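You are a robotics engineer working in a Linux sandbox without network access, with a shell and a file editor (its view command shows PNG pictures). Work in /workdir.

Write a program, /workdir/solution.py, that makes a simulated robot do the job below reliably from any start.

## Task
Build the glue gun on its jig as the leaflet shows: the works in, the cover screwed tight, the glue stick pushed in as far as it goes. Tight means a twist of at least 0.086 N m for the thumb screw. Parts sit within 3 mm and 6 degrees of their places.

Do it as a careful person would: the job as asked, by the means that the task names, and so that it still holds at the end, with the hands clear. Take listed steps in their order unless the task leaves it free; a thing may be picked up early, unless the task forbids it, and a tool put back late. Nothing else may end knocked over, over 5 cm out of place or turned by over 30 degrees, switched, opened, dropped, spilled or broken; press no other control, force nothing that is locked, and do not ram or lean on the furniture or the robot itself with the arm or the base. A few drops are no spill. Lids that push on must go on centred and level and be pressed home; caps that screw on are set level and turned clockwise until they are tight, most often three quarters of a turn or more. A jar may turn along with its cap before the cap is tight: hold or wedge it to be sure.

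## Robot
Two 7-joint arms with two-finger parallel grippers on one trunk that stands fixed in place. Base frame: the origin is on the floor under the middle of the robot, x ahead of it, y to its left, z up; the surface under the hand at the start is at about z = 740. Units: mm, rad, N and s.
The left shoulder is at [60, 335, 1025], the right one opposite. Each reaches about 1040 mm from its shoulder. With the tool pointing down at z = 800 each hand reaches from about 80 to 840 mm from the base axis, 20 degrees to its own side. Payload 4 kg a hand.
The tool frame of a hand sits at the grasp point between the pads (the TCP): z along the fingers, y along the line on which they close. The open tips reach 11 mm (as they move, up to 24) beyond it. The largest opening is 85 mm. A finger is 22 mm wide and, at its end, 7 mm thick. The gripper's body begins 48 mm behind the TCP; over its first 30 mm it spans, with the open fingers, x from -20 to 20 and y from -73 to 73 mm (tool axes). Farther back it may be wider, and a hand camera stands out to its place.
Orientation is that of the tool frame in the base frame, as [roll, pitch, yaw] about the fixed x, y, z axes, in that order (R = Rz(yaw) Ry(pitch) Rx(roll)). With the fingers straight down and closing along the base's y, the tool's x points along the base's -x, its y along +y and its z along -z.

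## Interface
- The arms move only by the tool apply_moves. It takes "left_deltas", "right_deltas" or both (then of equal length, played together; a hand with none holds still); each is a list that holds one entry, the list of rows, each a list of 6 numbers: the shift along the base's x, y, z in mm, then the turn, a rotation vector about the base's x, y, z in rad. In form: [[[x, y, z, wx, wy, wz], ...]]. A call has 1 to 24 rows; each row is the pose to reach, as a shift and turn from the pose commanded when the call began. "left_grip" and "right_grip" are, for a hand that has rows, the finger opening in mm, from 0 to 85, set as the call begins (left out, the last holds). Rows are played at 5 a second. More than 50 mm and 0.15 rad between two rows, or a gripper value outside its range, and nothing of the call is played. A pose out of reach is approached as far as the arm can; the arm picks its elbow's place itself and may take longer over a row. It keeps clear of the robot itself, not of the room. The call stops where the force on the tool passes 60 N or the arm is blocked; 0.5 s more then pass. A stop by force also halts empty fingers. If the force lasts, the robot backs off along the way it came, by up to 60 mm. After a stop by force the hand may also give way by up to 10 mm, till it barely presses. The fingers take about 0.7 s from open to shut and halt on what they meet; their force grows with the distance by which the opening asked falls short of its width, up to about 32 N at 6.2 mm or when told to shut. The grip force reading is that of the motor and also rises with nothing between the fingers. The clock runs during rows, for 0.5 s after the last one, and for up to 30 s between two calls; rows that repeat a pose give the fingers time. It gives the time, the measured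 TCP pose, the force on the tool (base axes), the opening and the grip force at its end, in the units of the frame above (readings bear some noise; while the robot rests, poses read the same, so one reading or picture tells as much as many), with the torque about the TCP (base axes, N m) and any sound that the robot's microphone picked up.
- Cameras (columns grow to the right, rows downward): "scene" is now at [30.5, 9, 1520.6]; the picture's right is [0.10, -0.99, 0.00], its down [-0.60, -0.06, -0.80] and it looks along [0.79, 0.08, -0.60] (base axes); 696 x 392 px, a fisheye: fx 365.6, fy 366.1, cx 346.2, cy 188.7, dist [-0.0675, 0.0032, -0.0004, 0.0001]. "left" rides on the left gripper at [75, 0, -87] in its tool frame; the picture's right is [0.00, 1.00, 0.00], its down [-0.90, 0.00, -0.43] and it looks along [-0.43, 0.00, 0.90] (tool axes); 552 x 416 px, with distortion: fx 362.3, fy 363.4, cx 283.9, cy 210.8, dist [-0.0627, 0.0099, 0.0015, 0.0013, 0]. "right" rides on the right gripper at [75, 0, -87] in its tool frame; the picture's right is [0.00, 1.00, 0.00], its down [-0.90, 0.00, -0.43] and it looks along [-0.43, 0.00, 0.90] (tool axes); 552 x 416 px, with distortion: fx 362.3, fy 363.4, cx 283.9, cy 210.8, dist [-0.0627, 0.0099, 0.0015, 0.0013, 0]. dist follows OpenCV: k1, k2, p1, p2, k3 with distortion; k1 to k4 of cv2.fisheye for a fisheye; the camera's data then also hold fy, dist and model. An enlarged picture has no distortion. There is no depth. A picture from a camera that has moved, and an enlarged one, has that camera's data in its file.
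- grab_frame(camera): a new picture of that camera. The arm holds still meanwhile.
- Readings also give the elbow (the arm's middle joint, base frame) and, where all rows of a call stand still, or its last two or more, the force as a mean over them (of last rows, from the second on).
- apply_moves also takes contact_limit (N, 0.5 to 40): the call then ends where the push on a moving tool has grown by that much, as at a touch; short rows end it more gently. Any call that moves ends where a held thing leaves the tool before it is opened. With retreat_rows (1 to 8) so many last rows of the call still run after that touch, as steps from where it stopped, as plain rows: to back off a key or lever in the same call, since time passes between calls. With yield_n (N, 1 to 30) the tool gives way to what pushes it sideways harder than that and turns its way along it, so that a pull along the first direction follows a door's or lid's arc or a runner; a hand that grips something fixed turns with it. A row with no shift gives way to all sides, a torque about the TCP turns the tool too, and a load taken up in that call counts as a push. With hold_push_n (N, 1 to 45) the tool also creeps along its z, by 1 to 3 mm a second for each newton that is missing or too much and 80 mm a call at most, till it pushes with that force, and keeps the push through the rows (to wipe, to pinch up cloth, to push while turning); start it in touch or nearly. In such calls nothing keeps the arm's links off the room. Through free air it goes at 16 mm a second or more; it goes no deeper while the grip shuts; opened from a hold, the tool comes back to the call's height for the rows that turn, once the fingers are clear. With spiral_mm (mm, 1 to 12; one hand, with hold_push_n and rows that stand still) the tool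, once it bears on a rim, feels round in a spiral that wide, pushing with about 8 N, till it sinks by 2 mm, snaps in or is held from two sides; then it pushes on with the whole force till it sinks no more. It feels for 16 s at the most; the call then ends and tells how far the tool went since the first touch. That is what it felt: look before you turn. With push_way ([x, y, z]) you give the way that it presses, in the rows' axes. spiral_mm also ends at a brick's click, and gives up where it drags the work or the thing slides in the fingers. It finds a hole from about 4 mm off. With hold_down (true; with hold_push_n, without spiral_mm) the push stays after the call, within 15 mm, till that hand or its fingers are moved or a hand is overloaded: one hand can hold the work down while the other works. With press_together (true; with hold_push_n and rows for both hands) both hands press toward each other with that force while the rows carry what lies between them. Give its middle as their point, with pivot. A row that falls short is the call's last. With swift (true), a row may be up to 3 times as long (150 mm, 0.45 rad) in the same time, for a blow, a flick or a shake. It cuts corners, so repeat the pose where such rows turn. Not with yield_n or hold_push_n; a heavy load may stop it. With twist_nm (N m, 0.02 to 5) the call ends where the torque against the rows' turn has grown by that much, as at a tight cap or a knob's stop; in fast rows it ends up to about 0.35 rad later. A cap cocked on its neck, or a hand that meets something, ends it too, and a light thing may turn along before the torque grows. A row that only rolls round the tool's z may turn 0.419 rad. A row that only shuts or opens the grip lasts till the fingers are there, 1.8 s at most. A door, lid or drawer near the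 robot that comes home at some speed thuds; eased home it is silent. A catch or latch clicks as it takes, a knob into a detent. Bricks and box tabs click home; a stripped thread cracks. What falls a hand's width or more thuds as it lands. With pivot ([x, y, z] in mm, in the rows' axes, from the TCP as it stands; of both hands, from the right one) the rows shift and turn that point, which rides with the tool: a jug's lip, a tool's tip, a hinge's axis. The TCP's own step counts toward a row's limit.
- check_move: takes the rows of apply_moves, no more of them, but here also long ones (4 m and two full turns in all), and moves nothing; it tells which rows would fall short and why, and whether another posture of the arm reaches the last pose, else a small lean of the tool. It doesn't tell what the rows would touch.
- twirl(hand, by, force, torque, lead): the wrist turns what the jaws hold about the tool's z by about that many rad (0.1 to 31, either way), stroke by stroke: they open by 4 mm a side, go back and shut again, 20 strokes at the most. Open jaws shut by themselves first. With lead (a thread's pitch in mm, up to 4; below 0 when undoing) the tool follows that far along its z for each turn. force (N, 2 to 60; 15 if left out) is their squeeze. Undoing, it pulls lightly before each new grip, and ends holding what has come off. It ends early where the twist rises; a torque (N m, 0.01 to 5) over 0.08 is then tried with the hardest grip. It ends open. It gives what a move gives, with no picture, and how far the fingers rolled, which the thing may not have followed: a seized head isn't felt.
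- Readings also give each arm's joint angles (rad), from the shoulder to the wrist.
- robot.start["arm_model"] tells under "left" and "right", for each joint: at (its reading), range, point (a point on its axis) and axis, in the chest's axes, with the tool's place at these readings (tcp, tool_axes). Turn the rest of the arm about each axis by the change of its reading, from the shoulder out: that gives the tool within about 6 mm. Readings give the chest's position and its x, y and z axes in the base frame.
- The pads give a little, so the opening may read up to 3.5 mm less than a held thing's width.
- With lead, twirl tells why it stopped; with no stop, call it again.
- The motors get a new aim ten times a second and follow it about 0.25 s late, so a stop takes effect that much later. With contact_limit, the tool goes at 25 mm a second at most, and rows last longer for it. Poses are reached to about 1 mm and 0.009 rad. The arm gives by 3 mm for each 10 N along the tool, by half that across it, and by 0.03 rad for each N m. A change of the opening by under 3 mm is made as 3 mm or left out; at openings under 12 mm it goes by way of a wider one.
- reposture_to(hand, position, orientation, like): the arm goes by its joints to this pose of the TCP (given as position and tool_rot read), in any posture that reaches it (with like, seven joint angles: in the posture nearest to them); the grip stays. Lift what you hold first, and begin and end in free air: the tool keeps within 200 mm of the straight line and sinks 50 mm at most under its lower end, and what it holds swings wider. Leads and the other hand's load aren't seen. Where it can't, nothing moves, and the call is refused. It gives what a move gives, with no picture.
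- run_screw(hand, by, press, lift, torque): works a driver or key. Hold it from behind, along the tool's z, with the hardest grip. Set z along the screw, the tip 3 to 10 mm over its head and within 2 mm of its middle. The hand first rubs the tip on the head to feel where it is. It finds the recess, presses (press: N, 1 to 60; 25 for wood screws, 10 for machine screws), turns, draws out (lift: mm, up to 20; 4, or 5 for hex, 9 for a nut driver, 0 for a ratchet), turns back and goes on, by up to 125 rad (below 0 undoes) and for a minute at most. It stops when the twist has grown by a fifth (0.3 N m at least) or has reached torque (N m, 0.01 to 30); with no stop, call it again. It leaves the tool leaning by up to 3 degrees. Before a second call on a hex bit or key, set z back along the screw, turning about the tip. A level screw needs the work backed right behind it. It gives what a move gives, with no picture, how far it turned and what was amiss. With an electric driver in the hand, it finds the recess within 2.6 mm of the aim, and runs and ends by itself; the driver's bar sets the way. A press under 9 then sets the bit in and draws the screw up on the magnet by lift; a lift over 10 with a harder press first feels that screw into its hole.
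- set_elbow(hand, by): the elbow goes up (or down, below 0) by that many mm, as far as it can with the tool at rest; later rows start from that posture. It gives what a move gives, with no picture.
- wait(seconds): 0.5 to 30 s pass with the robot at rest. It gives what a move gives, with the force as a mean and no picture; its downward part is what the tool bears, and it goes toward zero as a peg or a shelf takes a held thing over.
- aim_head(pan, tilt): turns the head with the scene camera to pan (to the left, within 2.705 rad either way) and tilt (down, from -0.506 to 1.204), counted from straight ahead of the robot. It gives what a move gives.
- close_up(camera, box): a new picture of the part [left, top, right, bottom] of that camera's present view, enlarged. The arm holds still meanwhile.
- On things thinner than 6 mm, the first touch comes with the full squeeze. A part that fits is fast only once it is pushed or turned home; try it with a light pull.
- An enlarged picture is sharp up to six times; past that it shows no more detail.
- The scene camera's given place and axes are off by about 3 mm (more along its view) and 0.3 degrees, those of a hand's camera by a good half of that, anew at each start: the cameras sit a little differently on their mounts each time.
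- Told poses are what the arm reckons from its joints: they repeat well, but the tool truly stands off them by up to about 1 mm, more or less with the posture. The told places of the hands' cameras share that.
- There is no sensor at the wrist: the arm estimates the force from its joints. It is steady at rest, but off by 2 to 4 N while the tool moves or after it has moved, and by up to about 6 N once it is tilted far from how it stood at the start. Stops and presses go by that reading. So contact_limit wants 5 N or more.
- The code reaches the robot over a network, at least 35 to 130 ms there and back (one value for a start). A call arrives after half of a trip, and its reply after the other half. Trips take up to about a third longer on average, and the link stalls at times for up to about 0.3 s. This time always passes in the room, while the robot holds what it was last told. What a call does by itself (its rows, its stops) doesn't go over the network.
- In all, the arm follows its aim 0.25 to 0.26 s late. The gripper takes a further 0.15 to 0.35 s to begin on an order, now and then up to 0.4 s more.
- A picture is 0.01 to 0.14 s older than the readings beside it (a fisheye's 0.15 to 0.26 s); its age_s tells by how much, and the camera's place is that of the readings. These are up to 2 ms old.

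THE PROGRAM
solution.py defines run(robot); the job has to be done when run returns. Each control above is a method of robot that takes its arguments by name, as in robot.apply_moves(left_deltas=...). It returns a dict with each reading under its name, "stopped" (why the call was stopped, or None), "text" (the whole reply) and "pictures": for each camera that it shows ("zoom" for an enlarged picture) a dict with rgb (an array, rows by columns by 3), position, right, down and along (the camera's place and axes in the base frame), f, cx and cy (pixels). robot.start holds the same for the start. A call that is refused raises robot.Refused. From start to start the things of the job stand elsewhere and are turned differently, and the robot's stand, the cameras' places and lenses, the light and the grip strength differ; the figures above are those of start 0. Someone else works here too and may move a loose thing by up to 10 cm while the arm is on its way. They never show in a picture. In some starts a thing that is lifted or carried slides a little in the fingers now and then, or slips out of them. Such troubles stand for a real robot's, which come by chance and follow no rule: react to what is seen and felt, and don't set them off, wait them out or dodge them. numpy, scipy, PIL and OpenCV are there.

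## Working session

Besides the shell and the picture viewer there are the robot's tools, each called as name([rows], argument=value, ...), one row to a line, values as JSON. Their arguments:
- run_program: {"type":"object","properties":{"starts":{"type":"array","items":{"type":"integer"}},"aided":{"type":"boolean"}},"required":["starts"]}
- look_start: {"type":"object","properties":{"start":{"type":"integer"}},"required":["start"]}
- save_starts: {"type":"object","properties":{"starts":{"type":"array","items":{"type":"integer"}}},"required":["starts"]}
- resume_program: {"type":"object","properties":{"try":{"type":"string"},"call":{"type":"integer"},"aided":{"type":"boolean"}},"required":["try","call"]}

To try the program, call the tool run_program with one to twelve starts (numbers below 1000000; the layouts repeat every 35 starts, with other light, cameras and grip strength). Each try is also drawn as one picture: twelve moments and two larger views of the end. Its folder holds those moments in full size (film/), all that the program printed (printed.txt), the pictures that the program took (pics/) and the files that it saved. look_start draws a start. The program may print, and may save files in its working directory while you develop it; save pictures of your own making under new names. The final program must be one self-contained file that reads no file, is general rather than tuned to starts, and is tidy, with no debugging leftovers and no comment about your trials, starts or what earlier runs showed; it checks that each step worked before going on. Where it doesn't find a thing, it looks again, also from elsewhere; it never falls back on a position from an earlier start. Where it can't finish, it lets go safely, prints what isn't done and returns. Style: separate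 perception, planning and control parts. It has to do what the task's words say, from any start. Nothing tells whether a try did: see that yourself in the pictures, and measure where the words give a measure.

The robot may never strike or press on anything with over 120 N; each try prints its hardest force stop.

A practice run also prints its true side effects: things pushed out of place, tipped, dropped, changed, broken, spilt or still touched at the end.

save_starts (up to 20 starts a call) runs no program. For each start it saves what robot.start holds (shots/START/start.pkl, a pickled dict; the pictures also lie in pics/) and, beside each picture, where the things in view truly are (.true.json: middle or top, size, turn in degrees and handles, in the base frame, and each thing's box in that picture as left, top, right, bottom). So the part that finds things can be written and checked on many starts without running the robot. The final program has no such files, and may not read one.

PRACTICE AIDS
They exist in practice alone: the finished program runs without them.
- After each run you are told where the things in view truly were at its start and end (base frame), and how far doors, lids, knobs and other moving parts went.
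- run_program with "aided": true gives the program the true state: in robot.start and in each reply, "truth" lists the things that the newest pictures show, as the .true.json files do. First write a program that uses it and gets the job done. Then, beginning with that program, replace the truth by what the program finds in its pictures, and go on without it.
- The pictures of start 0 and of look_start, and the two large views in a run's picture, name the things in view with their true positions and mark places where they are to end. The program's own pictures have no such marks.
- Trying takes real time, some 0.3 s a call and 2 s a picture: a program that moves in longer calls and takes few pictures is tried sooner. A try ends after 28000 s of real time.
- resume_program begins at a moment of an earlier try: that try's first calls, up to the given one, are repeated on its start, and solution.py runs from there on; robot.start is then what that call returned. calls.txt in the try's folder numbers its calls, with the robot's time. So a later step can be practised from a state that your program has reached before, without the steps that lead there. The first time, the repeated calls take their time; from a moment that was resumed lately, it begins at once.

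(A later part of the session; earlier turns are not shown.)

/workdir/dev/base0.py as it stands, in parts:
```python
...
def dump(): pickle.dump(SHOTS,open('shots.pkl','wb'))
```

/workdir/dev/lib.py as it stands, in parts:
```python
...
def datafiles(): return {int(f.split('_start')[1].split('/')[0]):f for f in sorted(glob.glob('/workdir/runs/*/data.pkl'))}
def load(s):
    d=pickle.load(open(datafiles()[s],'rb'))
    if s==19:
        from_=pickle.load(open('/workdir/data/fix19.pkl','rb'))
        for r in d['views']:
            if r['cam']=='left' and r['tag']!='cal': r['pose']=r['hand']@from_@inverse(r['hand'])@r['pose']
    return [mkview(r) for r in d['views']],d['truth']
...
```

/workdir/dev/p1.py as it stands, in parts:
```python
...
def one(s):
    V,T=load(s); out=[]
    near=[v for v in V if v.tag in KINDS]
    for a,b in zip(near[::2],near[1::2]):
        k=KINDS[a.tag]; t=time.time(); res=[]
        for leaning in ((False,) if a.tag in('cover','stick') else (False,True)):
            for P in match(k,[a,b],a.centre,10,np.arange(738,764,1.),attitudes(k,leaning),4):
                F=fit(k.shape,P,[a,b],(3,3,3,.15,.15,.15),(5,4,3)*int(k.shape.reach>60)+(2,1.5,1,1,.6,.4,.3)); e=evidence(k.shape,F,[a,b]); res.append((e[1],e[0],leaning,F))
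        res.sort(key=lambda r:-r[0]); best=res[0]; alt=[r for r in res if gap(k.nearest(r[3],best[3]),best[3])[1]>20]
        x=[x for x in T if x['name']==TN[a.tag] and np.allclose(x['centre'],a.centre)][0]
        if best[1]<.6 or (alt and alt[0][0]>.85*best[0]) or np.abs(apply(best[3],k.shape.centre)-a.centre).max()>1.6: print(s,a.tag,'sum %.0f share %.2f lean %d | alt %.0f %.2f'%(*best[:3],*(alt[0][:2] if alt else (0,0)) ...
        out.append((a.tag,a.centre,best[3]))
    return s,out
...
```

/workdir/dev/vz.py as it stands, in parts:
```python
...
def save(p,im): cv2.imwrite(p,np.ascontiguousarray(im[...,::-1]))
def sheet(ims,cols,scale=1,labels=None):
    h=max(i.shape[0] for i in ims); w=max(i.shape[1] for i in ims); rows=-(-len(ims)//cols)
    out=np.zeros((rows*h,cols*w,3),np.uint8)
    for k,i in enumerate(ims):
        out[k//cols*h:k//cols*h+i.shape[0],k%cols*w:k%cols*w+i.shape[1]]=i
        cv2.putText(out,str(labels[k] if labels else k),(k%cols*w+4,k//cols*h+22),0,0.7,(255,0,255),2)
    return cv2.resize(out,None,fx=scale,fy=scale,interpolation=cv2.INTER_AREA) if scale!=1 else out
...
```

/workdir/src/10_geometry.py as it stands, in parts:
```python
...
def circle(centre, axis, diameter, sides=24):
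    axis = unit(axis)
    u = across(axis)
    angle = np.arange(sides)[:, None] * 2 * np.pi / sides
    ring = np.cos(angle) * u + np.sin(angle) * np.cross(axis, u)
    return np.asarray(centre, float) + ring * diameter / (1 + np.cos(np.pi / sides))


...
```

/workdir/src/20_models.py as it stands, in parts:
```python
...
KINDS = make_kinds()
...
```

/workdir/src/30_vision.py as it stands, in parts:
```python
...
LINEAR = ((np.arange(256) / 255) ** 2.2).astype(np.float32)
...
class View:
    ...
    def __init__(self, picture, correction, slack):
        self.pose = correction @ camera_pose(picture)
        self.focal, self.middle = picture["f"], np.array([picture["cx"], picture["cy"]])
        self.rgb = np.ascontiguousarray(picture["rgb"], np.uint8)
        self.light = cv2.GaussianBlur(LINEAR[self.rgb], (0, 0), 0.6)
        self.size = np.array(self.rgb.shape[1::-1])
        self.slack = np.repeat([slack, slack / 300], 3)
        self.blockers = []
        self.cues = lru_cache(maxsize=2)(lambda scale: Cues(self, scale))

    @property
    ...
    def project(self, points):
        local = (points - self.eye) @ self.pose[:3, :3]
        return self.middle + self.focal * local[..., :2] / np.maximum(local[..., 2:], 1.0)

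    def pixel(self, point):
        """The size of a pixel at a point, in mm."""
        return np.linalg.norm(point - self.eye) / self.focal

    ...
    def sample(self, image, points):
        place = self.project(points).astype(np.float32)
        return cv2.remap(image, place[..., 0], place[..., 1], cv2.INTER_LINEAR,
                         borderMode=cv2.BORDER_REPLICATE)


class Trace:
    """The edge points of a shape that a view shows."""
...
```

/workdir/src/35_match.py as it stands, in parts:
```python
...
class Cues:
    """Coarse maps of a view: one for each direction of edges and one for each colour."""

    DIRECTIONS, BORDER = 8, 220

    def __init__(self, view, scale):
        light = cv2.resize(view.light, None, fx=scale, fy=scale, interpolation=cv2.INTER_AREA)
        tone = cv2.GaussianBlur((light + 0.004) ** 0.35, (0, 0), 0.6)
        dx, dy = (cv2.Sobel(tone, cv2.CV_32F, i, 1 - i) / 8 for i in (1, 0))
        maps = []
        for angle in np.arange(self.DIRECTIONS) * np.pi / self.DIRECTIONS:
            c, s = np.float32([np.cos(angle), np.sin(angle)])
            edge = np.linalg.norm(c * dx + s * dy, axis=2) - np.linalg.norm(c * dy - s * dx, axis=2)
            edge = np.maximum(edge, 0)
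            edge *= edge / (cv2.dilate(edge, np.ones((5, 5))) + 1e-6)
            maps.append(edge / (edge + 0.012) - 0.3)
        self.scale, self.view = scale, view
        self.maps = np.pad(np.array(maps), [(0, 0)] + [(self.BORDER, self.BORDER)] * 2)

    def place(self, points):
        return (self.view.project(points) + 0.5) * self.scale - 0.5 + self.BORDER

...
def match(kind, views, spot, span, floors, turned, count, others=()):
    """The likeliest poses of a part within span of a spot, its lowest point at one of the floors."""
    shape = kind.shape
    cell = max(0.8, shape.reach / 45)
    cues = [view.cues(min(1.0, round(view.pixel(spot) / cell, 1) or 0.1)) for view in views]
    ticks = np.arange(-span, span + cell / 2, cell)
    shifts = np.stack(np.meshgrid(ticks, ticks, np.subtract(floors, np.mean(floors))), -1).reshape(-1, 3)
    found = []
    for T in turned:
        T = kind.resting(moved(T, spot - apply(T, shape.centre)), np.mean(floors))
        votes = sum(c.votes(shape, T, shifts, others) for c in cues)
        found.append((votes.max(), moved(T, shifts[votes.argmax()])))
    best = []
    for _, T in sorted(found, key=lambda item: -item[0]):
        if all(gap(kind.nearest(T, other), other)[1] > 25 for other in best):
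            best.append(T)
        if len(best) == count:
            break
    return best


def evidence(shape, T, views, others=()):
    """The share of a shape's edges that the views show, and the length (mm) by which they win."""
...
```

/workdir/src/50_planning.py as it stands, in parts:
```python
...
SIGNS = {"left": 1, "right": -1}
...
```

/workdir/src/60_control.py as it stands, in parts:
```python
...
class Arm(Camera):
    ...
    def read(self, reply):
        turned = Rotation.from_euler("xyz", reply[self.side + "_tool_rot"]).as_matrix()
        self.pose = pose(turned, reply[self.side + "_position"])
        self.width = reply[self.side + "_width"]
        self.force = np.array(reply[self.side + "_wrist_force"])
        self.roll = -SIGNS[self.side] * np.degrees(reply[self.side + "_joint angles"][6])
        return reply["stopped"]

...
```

```bash
kill -- -$(cat /tmp/bash_jobs.1000/80fea30bd12d/pid); cd /workdir && python - <<'E'
p='/workdir/src/30_vision.py'; s=open(p).read()
s=s.replace("        self.cues = lru_cache(maxsize=2)(lambda scale: Cues(self, scale))\n","")
open(p,'w').write(s)
p='/workdir/src/35_match.py'; s=open(p).read()
s=s.replace('''    DIRECTIONS, BORDER = 8, 220

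    def __init__(self, view, scale):
        light = cv2.resize(view.light, None, fx=scale, fy=scale, interpolation=cv2.INTER_AREA)
''','''    DIRECTIONS = 8

    def __init__(self, view, spot, radius, cell):
        half = int(1.3 * radius / view.pixel(spot)) + 4
        self.view, self.origin = view, np.round(view.project(spot))
        self.middle = min(half, int(half * view.pixel(spot) / cell))
        self.scale = (2 * self.middle + 1) / (2 * half + 1)
        light = cv2.getRectSubPix(view.rgb, (2 * half + 1,) * 2, tuple(self.origin))
        light = cv2.resize(LINEAR[light], (2 * self.middle + 1,) * 2, interpolation=cv2.INTER_AREA)
''')
s=s.replace('''        self.scale, self.view = scale, view
        self.maps = np.pad(np.array(maps), [(0, 0)] + [(self.BORDER, self.BORDER)] * 2)
''','''        self.maps = np.array(maps)
''')
s=s.replace("(self.view.project(points) + 0.5) * self.scale - 0.5 + self.BORDER","(self.view.project(points) - self.origin) * self.scale + self.middle")
s=s.replace("cues = [view.cues(min(1.0, round(view.pixel(spot) / cell, 1) or 0.1)) for view in views]","cues = [Cues(view, spot, shape.reach + 1.5 * span + np.ptp(floors) / 2, cell) for view in views]")
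open(p,'w').write(s)
p='/workdir/dev/p1.py'; s=open(p).read()
s=s.replace("((False,) if a.tag in('cover','stick') else (False,True)):","(False,True):\n            if leaning and (a.tag in('cover','stick') or max(r[1] for r in res)>.62): break")
open(p,'w').write(s)
E
time OMP_NUM_THREADS=1 timeout 560 python dev/p1.py | sort -k2,2 -s | cut -c1-130
```

```text
{'sleeve': (45, 841), 'heater': (39, 877), 'guide': (45, 841), 'carriage': (45, 841), 'pilot light': (37, 1047), 'switch': (75, 16
44 carriage sum 99 share 0.70 lean 0 | alt 59 0.52 tilt 0 true 0 bottom 745.9 [-0.4  0.4 -2. ] 0.4s
36 cell sum 94 share 0.52 lean 0 | alt 19 0.35 tilt 2 true 45 bottom 741.4 [ 1.6 -0.9  1.5] 1.0s
39 cell sum 70 share 0.48 lean 0 | alt 47 0.42 tilt 3 true 14 bottom 745.3 [ 0.6 -2.2  1.4] 0.9s
40 cell sum 46 share 0.42 lean 1 | alt 41 0.41 tilt 14 true 171 bottom 741.2 [-1.2 -1.9  8.8] 1.0s
42 cell sum 90 share 0.52 lean 0 | alt 15 0.34 tilt 3 true 0 bottom 738.2 [-1.5  0.6 -0.7] 1.0s
44 cell sum 192 share 0.79 lean 0 | alt -19 0.25 tilt 1 true 0 bottom 738.1 [-0.8 -0.1 -1.8] 0.3s
15 charging module sum 58 share 0.58 lean 1 | alt 38 0.48 tilt 90 true 90 bottom 739.6 [ 0.8 -0.4 -0.4] 4.3s
57 charging module sum 57 share 0.57 lean 0 | alt 35 0.48 tilt 91 true 90 bottom 739.7 [ 1.1 -0.1 -0.1] 4.0s
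19 guide sum 78 share 0.57 lean 0 | alt 41 0.47 tilt 90 true 90 bottom 739.1 [ 0.2 -0.1 -0.8] 4.3s
36 guide sum 38 share 0.43 lean 0 | alt 23 0.39 tilt 90 true 90 bottom 739.6 [-0.1  0.2 -0.3] 4.4s
43 guide sum 76 share 0.60 lean 1 | alt 45 0.48 tilt 90 true 90 bottom 739.3 [ 0.3  0.4 -0.6] 4.5s
0 heater sum 90 share 0.51 lean 0 | alt 20 0.35 tilt 6 true 0 bottom 745.3 [-0.3 -0.  -2.1] 5.5s
44 heater sum 149 share 0.67 lean 0 | alt -1 0.30 tilt 3 true 0 bottom 744.7 [-0.8  0.2 -2.3] 0.5s
15 screw sum 47 share 0.56 lean 0 | alt 19 0.41 tilt 180 true 180 bottom 738.5 [ 0.8 -0.7 -0.9] 1.6s
19 screw sum 48 share 0.66 lean 0 | alt 42 0.53 tilt 3 true 0 bottom 749.4 [-0.1  0.4 -0.1] 0.3s
36 screw sum 49 share 0.65 lean 0 | alt 42 0.53 tilt 4 true 0 bottom 749.1 [ 0.2  0.5 -0.4] 0.3s
39 screw sum 46 share 0.65 lean 0 | alt 40 0.52 tilt 4 true 0 bottom 749.1 [-0.8 -0.  -0.4] 0.3s
40 screw sum 41 share 0.53 lean 1 | alt 29 0.45 tilt 89 true 90 bottom 740.6 [ 0.6 -0.7  0.6] 1.7s
44 screw sum 60 share 0.64 lean 0 | alt 23 0.43 tilt 95 true 90 bottom 736.8 [-0.2  0.1 -2.3] 0.3s
48 screw sum 39 share 0.58 lean 1 | alt 23 0.43 tilt 6 true 0 bottom 749.6 [-0.5  0.2  0.1] 1.6s
57 screw sum 45 share 0.63 lean 0 | alt 36 0.49 tilt 5 true 0 bottom 749.9 [2.2 0.5 0.4] 0.3s
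49 screw sum 50 share 0.66 lean 0 | alt 35 0.49 tilt 6 true 0 bottom 749.1 [ 0.4  2.2 -0.4] 0.3s
15 sleeve sum 103 share 0.71 lean 0 | alt 94 0.64 tilt 1 true 0 bottom 747.9 [ 0.3 -0.1  0. ] 0.4s
36 sleeve sum 110 share 0.70 lean 0 | alt 96 0.65 tilt 0 true 0 bottom 747.4 [ 0.1  0.6 -0.6] 0.4s
42 sleeve sum 105 share 0.75 lean 0 | alt 99 0.72 tilt 0 true 0 bottom 747.8 [-0.2 -0.3 -0.2] 0.3s
43 sleeve sum 85 share 0.68 lean 0 | alt 75 0.61 tilt 91 true 90 bottom 739.3 [ 0.1  0.5 -0.5] 0.4s
44 sleeve sum 108 share 0.75 lean 0 | alt 88 0.70 tilt 90 true 90 bottom 737.2 [-0.   0.5 -2.7] 0.4s
49 sleeve sum 96 share 0.73 lean 0 | alt 87 0.69 tilt 1 true 0 bottom 747.8 [-0.7  1.2 -0.1] 0.4s
48 sleeve sum 92 share 0.72 lean 0 | alt 83 0.68 tilt 0 true 0 bottom 747.0 [-0.4 -0.6 -1. ] 0.4s
57 sleeve sum 98 share 0.66 lean 0 | alt 87 0.62 tilt 0 true 0 bottom 747.6 [ 0.4  0.7 -0.3] 0.4s
15 stick sum 272 share 0.73 lean 0 | alt -46 0.23 tilt 1 true 8 bottom 760.3 [ 0.4 -2.1  1.5] 0.5s
19 stick sum 219 share 0.64 lean 0 | alt -39 0.24 tilt 15 true 8 bottom 760.1 [0.3 1.8 2.6] 0.5s
39 stick sum 270 share 0.73 lean 0 | alt -51 0.22 tilt 10 true 8 bottom 757.4 [ 0.8 -1.2 -1.8] 0.4s
0 trigger sum 142 share 0.59 lean 1 | alt 53 0.41 tilt 3 true 3 bottom 738.1 [ 0.7  0.8 -1.4] 18.3s
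19 trigger sum 96 share 0.50 lean 0 | alt 4 0.31 tilt 88 true 90 bottom 738.8 [-0.5 -0.1 -0.4] 17.6s
36 trigger sum 100 share 0.50 lean 0 | alt 28 0.36 tilt 3 true 3 bottom 738.8 [ 0.5 -0.1 -0.9] 17.5s
44 trigger sum 149 share 0.61 lean 0 | alt 63 0.43 tilt 6 true 5 bottom 743.8 [-0.1  0.  -2.3] 17.9s
49 trigger sum 120 share 0.55 lean 0 | alt 61 0.43 tilt 3 true 3 bottom 738.8 [-0.8  1.1 -0.7] 17.0s
real	2m36.482s
user	4m59.304s
sys	0m0.379s
```

```bash
cd /workdir && cat > dev/p3.py <<'E'
exec(open('/workdir/dev/lib.py').read())
R=pickle.load(open('/workdir/data/poses.pkl','rb')); D={}; refs={}
rng=np.random.default_rng(0)
def add(k,v): D.setdefault(k,[]).append(v)
for s in datafiles():
    V,T=load(s); ref={}
    for cam in SIGNS: v=[v for v in V if v.cam==cam and v.tag=='cal'][1]; ref[cam]=np.median(v.light[20:200,230:320].reshape(-1,3),0)
    j=np.array([x for x in T if 'housing' in x['name']][0]['centre'])+(5,8,-13)
    g=np.array([(x,y,-12) for x in range(-300,-200,10) for y in range(-300,300,10)])+j; ref['scene']=np.median(V[0].sample(V[0].light,g[None])[0],0)
    print(s,{k:(v**(1/2.2)*255).round().astype(int).tolist() for k,v in ref.items()})
    near=[v for v in V if v.tag in KINDS]
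    for (name,c,P),a,b in zip(R[s],near[::2],near[1::2]):
        k=KINDS[name]
        if evidence(k.shape,P,[a,b])[0]<.53: continue
        for v in (a,b):
            t=Trace(v,k.shape,P); cols=np.array([x.colour for x in k.shape.solids])[t.owner]
            for d in (1.2,2.5):
                px=v.sample(v.light,(t.points-t.side*d)[None])[0]/ref[v.cam]
                for col in set(cols): m=(cols==col)&t.outline; add((col,name),px[m])
            px=v.sample(v.light,(t.points+t.side*1.5)[None])[0]/ref[v.cam]; add(('out',''),px[t.outline])
    for v in V:
        if v.tag=='housing': 
            add(('slate',''),v.sample(v.light,(j+np.c_[rng.uniform(-100,0,200),rng.uniform(0,100,200),np.zeros(200)])[None])[0]/ref[v.cam])
    v=V[6]; add(('slate','s'),v.sample(v.light,(j+np.c_[rng.uniform(-100,0,200),rng.uniform(0,100,200),np.zeros(200)])[None])[0]/ref['scene'])
    v=V[7]; add(('wood','s'),v.sample(v.light,(j+np.c_[rng.uniform(-80,80,200),rng.uniform(180,280,200),np.zeros(200)])[None])[0]/ref['scene'])
D={k:np.vstack(v) for k,v in D.items()}; pickle.dump(D,open('/workdir/data/colours.pkl','wb'))
ims=[]
teal=np.array([.20,.36,.27])
for k,p in sorted(D.items()):
    q=np.log(p*teal+.004); a=q[:,0]-q[:,1]; b=(q[:,0]+q[:,1])/2-q[:,2]; l=q.mean(1)
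    print(k,len(p),*[np.percentile(x,(5,25,50,75,95)).round(2) for x in (a,b,l)])
    im=np.full((260,260,3),255,np.uint8); im[:,110]=200; im[170]=200
    for i in rng.choice(len(p),3000): cv2.circle(im,(int(110+a[i]*40),int(170-b[i]*40)),1,[int(c) for c in np.clip((p[i]*teal)**(1/2.2)*255,0,230)],-1)
    ims.append(im)
vz.save('/tmp/a.png',vz.sheet(ims,7,1,[' '.join(k)[:18] for k in sorted(D)]))
E
python dev/p3.py
```

```text
0 {'left': [144, 182, 160], 'right': [127, 164, 153], 'scene': [165, 209, 188]}
15 {'left': [111, 148, 129], 'right': [140, 180, 157], 'scene': [100, 152, 143]}
19 {'left': [78, 111, 103], 'right': [112, 147, 141], 'scene': [121, 161, 154]}
36 {'left': [84, 111, 97], 'right': [124, 155, 137], 'scene': [94, 129, 114]}
39 {'left': [120, 157, 137], 'right': [138, 176, 159], 'scene': [119, 152, 136]}
40 {'left': [117, 156, 141], 'right': [143, 188, 176], 'scene': [168, 211, 193]}
42 {'left': [92, 130, 126], 'right': [103, 148, 150], 'scene': [104, 143, 138]}
43 {'left': [112, 149, 133], 'right': [154, 202, 186], 'scene': [136, 166, 145]}
44 {'left': [122, 163, 144], 'right': [145, 180, 155], 'scene': [139, 172, 149]}
48 {'left': [116, 152, 132], 'right': [130, 164, 147], 'scene': [125, 159, 141]}
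49 {'left': [102, 132, 116], 'right': [128, 168, 155], 'scene': [91, 126, 117]}
57 {'left': [99, 130, 118], 'right': [122, 154, 140], 'scene': [117, 149, 135]}
(np.str_('black'), 'guide') 4488 [-0.34  0.02  0.08  0.24  0.65] [-0.34 -0.13 -0.03  0.31  1.31] [-5.42 -5.   -4.62 -4.21 -3.2 ]
(np.str_('black'), 'heater') 1842 [-0.07  0.01  0.05  0.11  0.31] [-0.57 -0.26 -0.11  0.04  0.29] [-5.45 -5.3  -5.1  -4.75 -3.88]
(np.str_('black'), 'switch') 3206 [-0.34  0.06  0.24  0.57  0.84] [-0.23 -0.02  0.13  0.97  1.44] [-5.41 -5.05 -4.64 -4.26 -3.27]
(np.str_('black'), 'trigger') 6040 [-0.61 -0.04  0.06  0.2   0.66] [-0.27 -0.17 -0.06  0.24  1.08] [-5.3  -4.85 -4.55 -4.15 -3.46]
(np.str_('blue'), 'cell') 3512 [-3.05 -2.76 -2.51 -2.24 -1.43] [-2.78 -2.63 -2.47 -2.29 -1.65] [-3.54 -2.96 -2.67 -2.4  -2.04]
(np.str_('brass'), 'heater') 1496 [0.27 0.59 0.67 0.75 0.87] [1.03 3.18 3.66 3.84 4.23] [-3.71 -3.07 -2.92 -2.57 -0.84]
(np.str_('brass'), 'screw') 12216 [-0.05  0.37  0.63  0.78  1.01] [0.9  2.54 3.13 3.52 4.04] [-4.01 -3.51 -3.2  -2.79 -0.54]
(np.str_('green'), 'charging module') 4032 [-3.62 -3.26 -2.73 -2.09 -0.6 ] [-0.55 -0.37 -0.11  0.19  1.76] [-4.51 -4.06 -3.53 -3.22 -2.57]
(np.str_('grey'), 'pilot light') 3184 [-0.92  0.01  0.21  0.38  0.57] [-0.04  0.04  0.36  0.8   1.21] [-3.97 -3.11 -2.38 -1.79 -1.17]
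(np.str_('lime'), 'pilot light') 642 [-4.53 -4.1  -3.72 -3.34 -2.86] [-0.49 -0.19  0.1   0.43  1.08] [-4.09 -3.55 -3.21 -2.9  -2.61]
('out', '') 40686 [-1.04 -0.63  0.38  0.49  0.69] [-0.11  0.03  0.87  1.12  1.82] [-4.44 -2.92 -2.   -1.39 -0.88]
(np.str_('red'), 'sleeve') 4512 [1.95 2.52 2.92 3.13 3.46] [1.46 2.05 2.5  2.7  2.98] [-4.31 -3.85 -3.42 -3.09 -2.38]
(np.str_('red'), 'switch') 1860 [2.17 2.82 3.26 3.54 3.88] [1.37 2.08 2.37 2.56 2.85] [-4.16 -3.87 -3.52 -3.21 -2.12]
('slate', '') 4800 [-0.04 -0.01  0.02  0.05  0.23] [-0.21 -0.13 -0.11 -0.08  0.41] [-3.81 -2.69 -2.47 -2.22 -1.86]
('slate', 's') 2400 [-0.1  -0.07 -0.05 -0.03  0.02] [-0.2  -0.15 -0.12 -0.11 -0.09] [-2.37 -2.32 -2.26 -2.22 -2.15]
(np.str_('steel'), 'heater') 3998 [-0.21  0.08  0.15  0.44  0.58] [0.03 0.09 0.2  0.96 1.36] [-2.66 -1.63 -1.3  -1.01 -0.18]
(np.str_('white'), 'carriage') 4704 [0.02 0.08 0.13 0.25 0.48] [0.08 0.12 0.18 0.42 0.9 ] [-2.36 -1.37 -0.7  -0.34  0.07]
(np.str_('white'), 'stick') 10656 [0.   0.03 0.06 0.08 0.14] [0.18 0.23 0.27 0.31 0.4 ] [-1.25 -0.88 -0.62 -0.45 -0.25]
('wood', 's') 2400 [0.06 0.34 0.41 0.46 0.54] [0.36 0.83 0.95 1.06 1.2 ] [-2.14 -1.11 -0.94 -0.79 -0.6 ]
(np.str_('yellow'), 'cover') 14984 [0.33 0.4  0.44 0.5  0.75] [1.57 2.4  2.97 3.55 4.59] [-3.48 -2.28 -1.67 -1.33 -0.87]
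```

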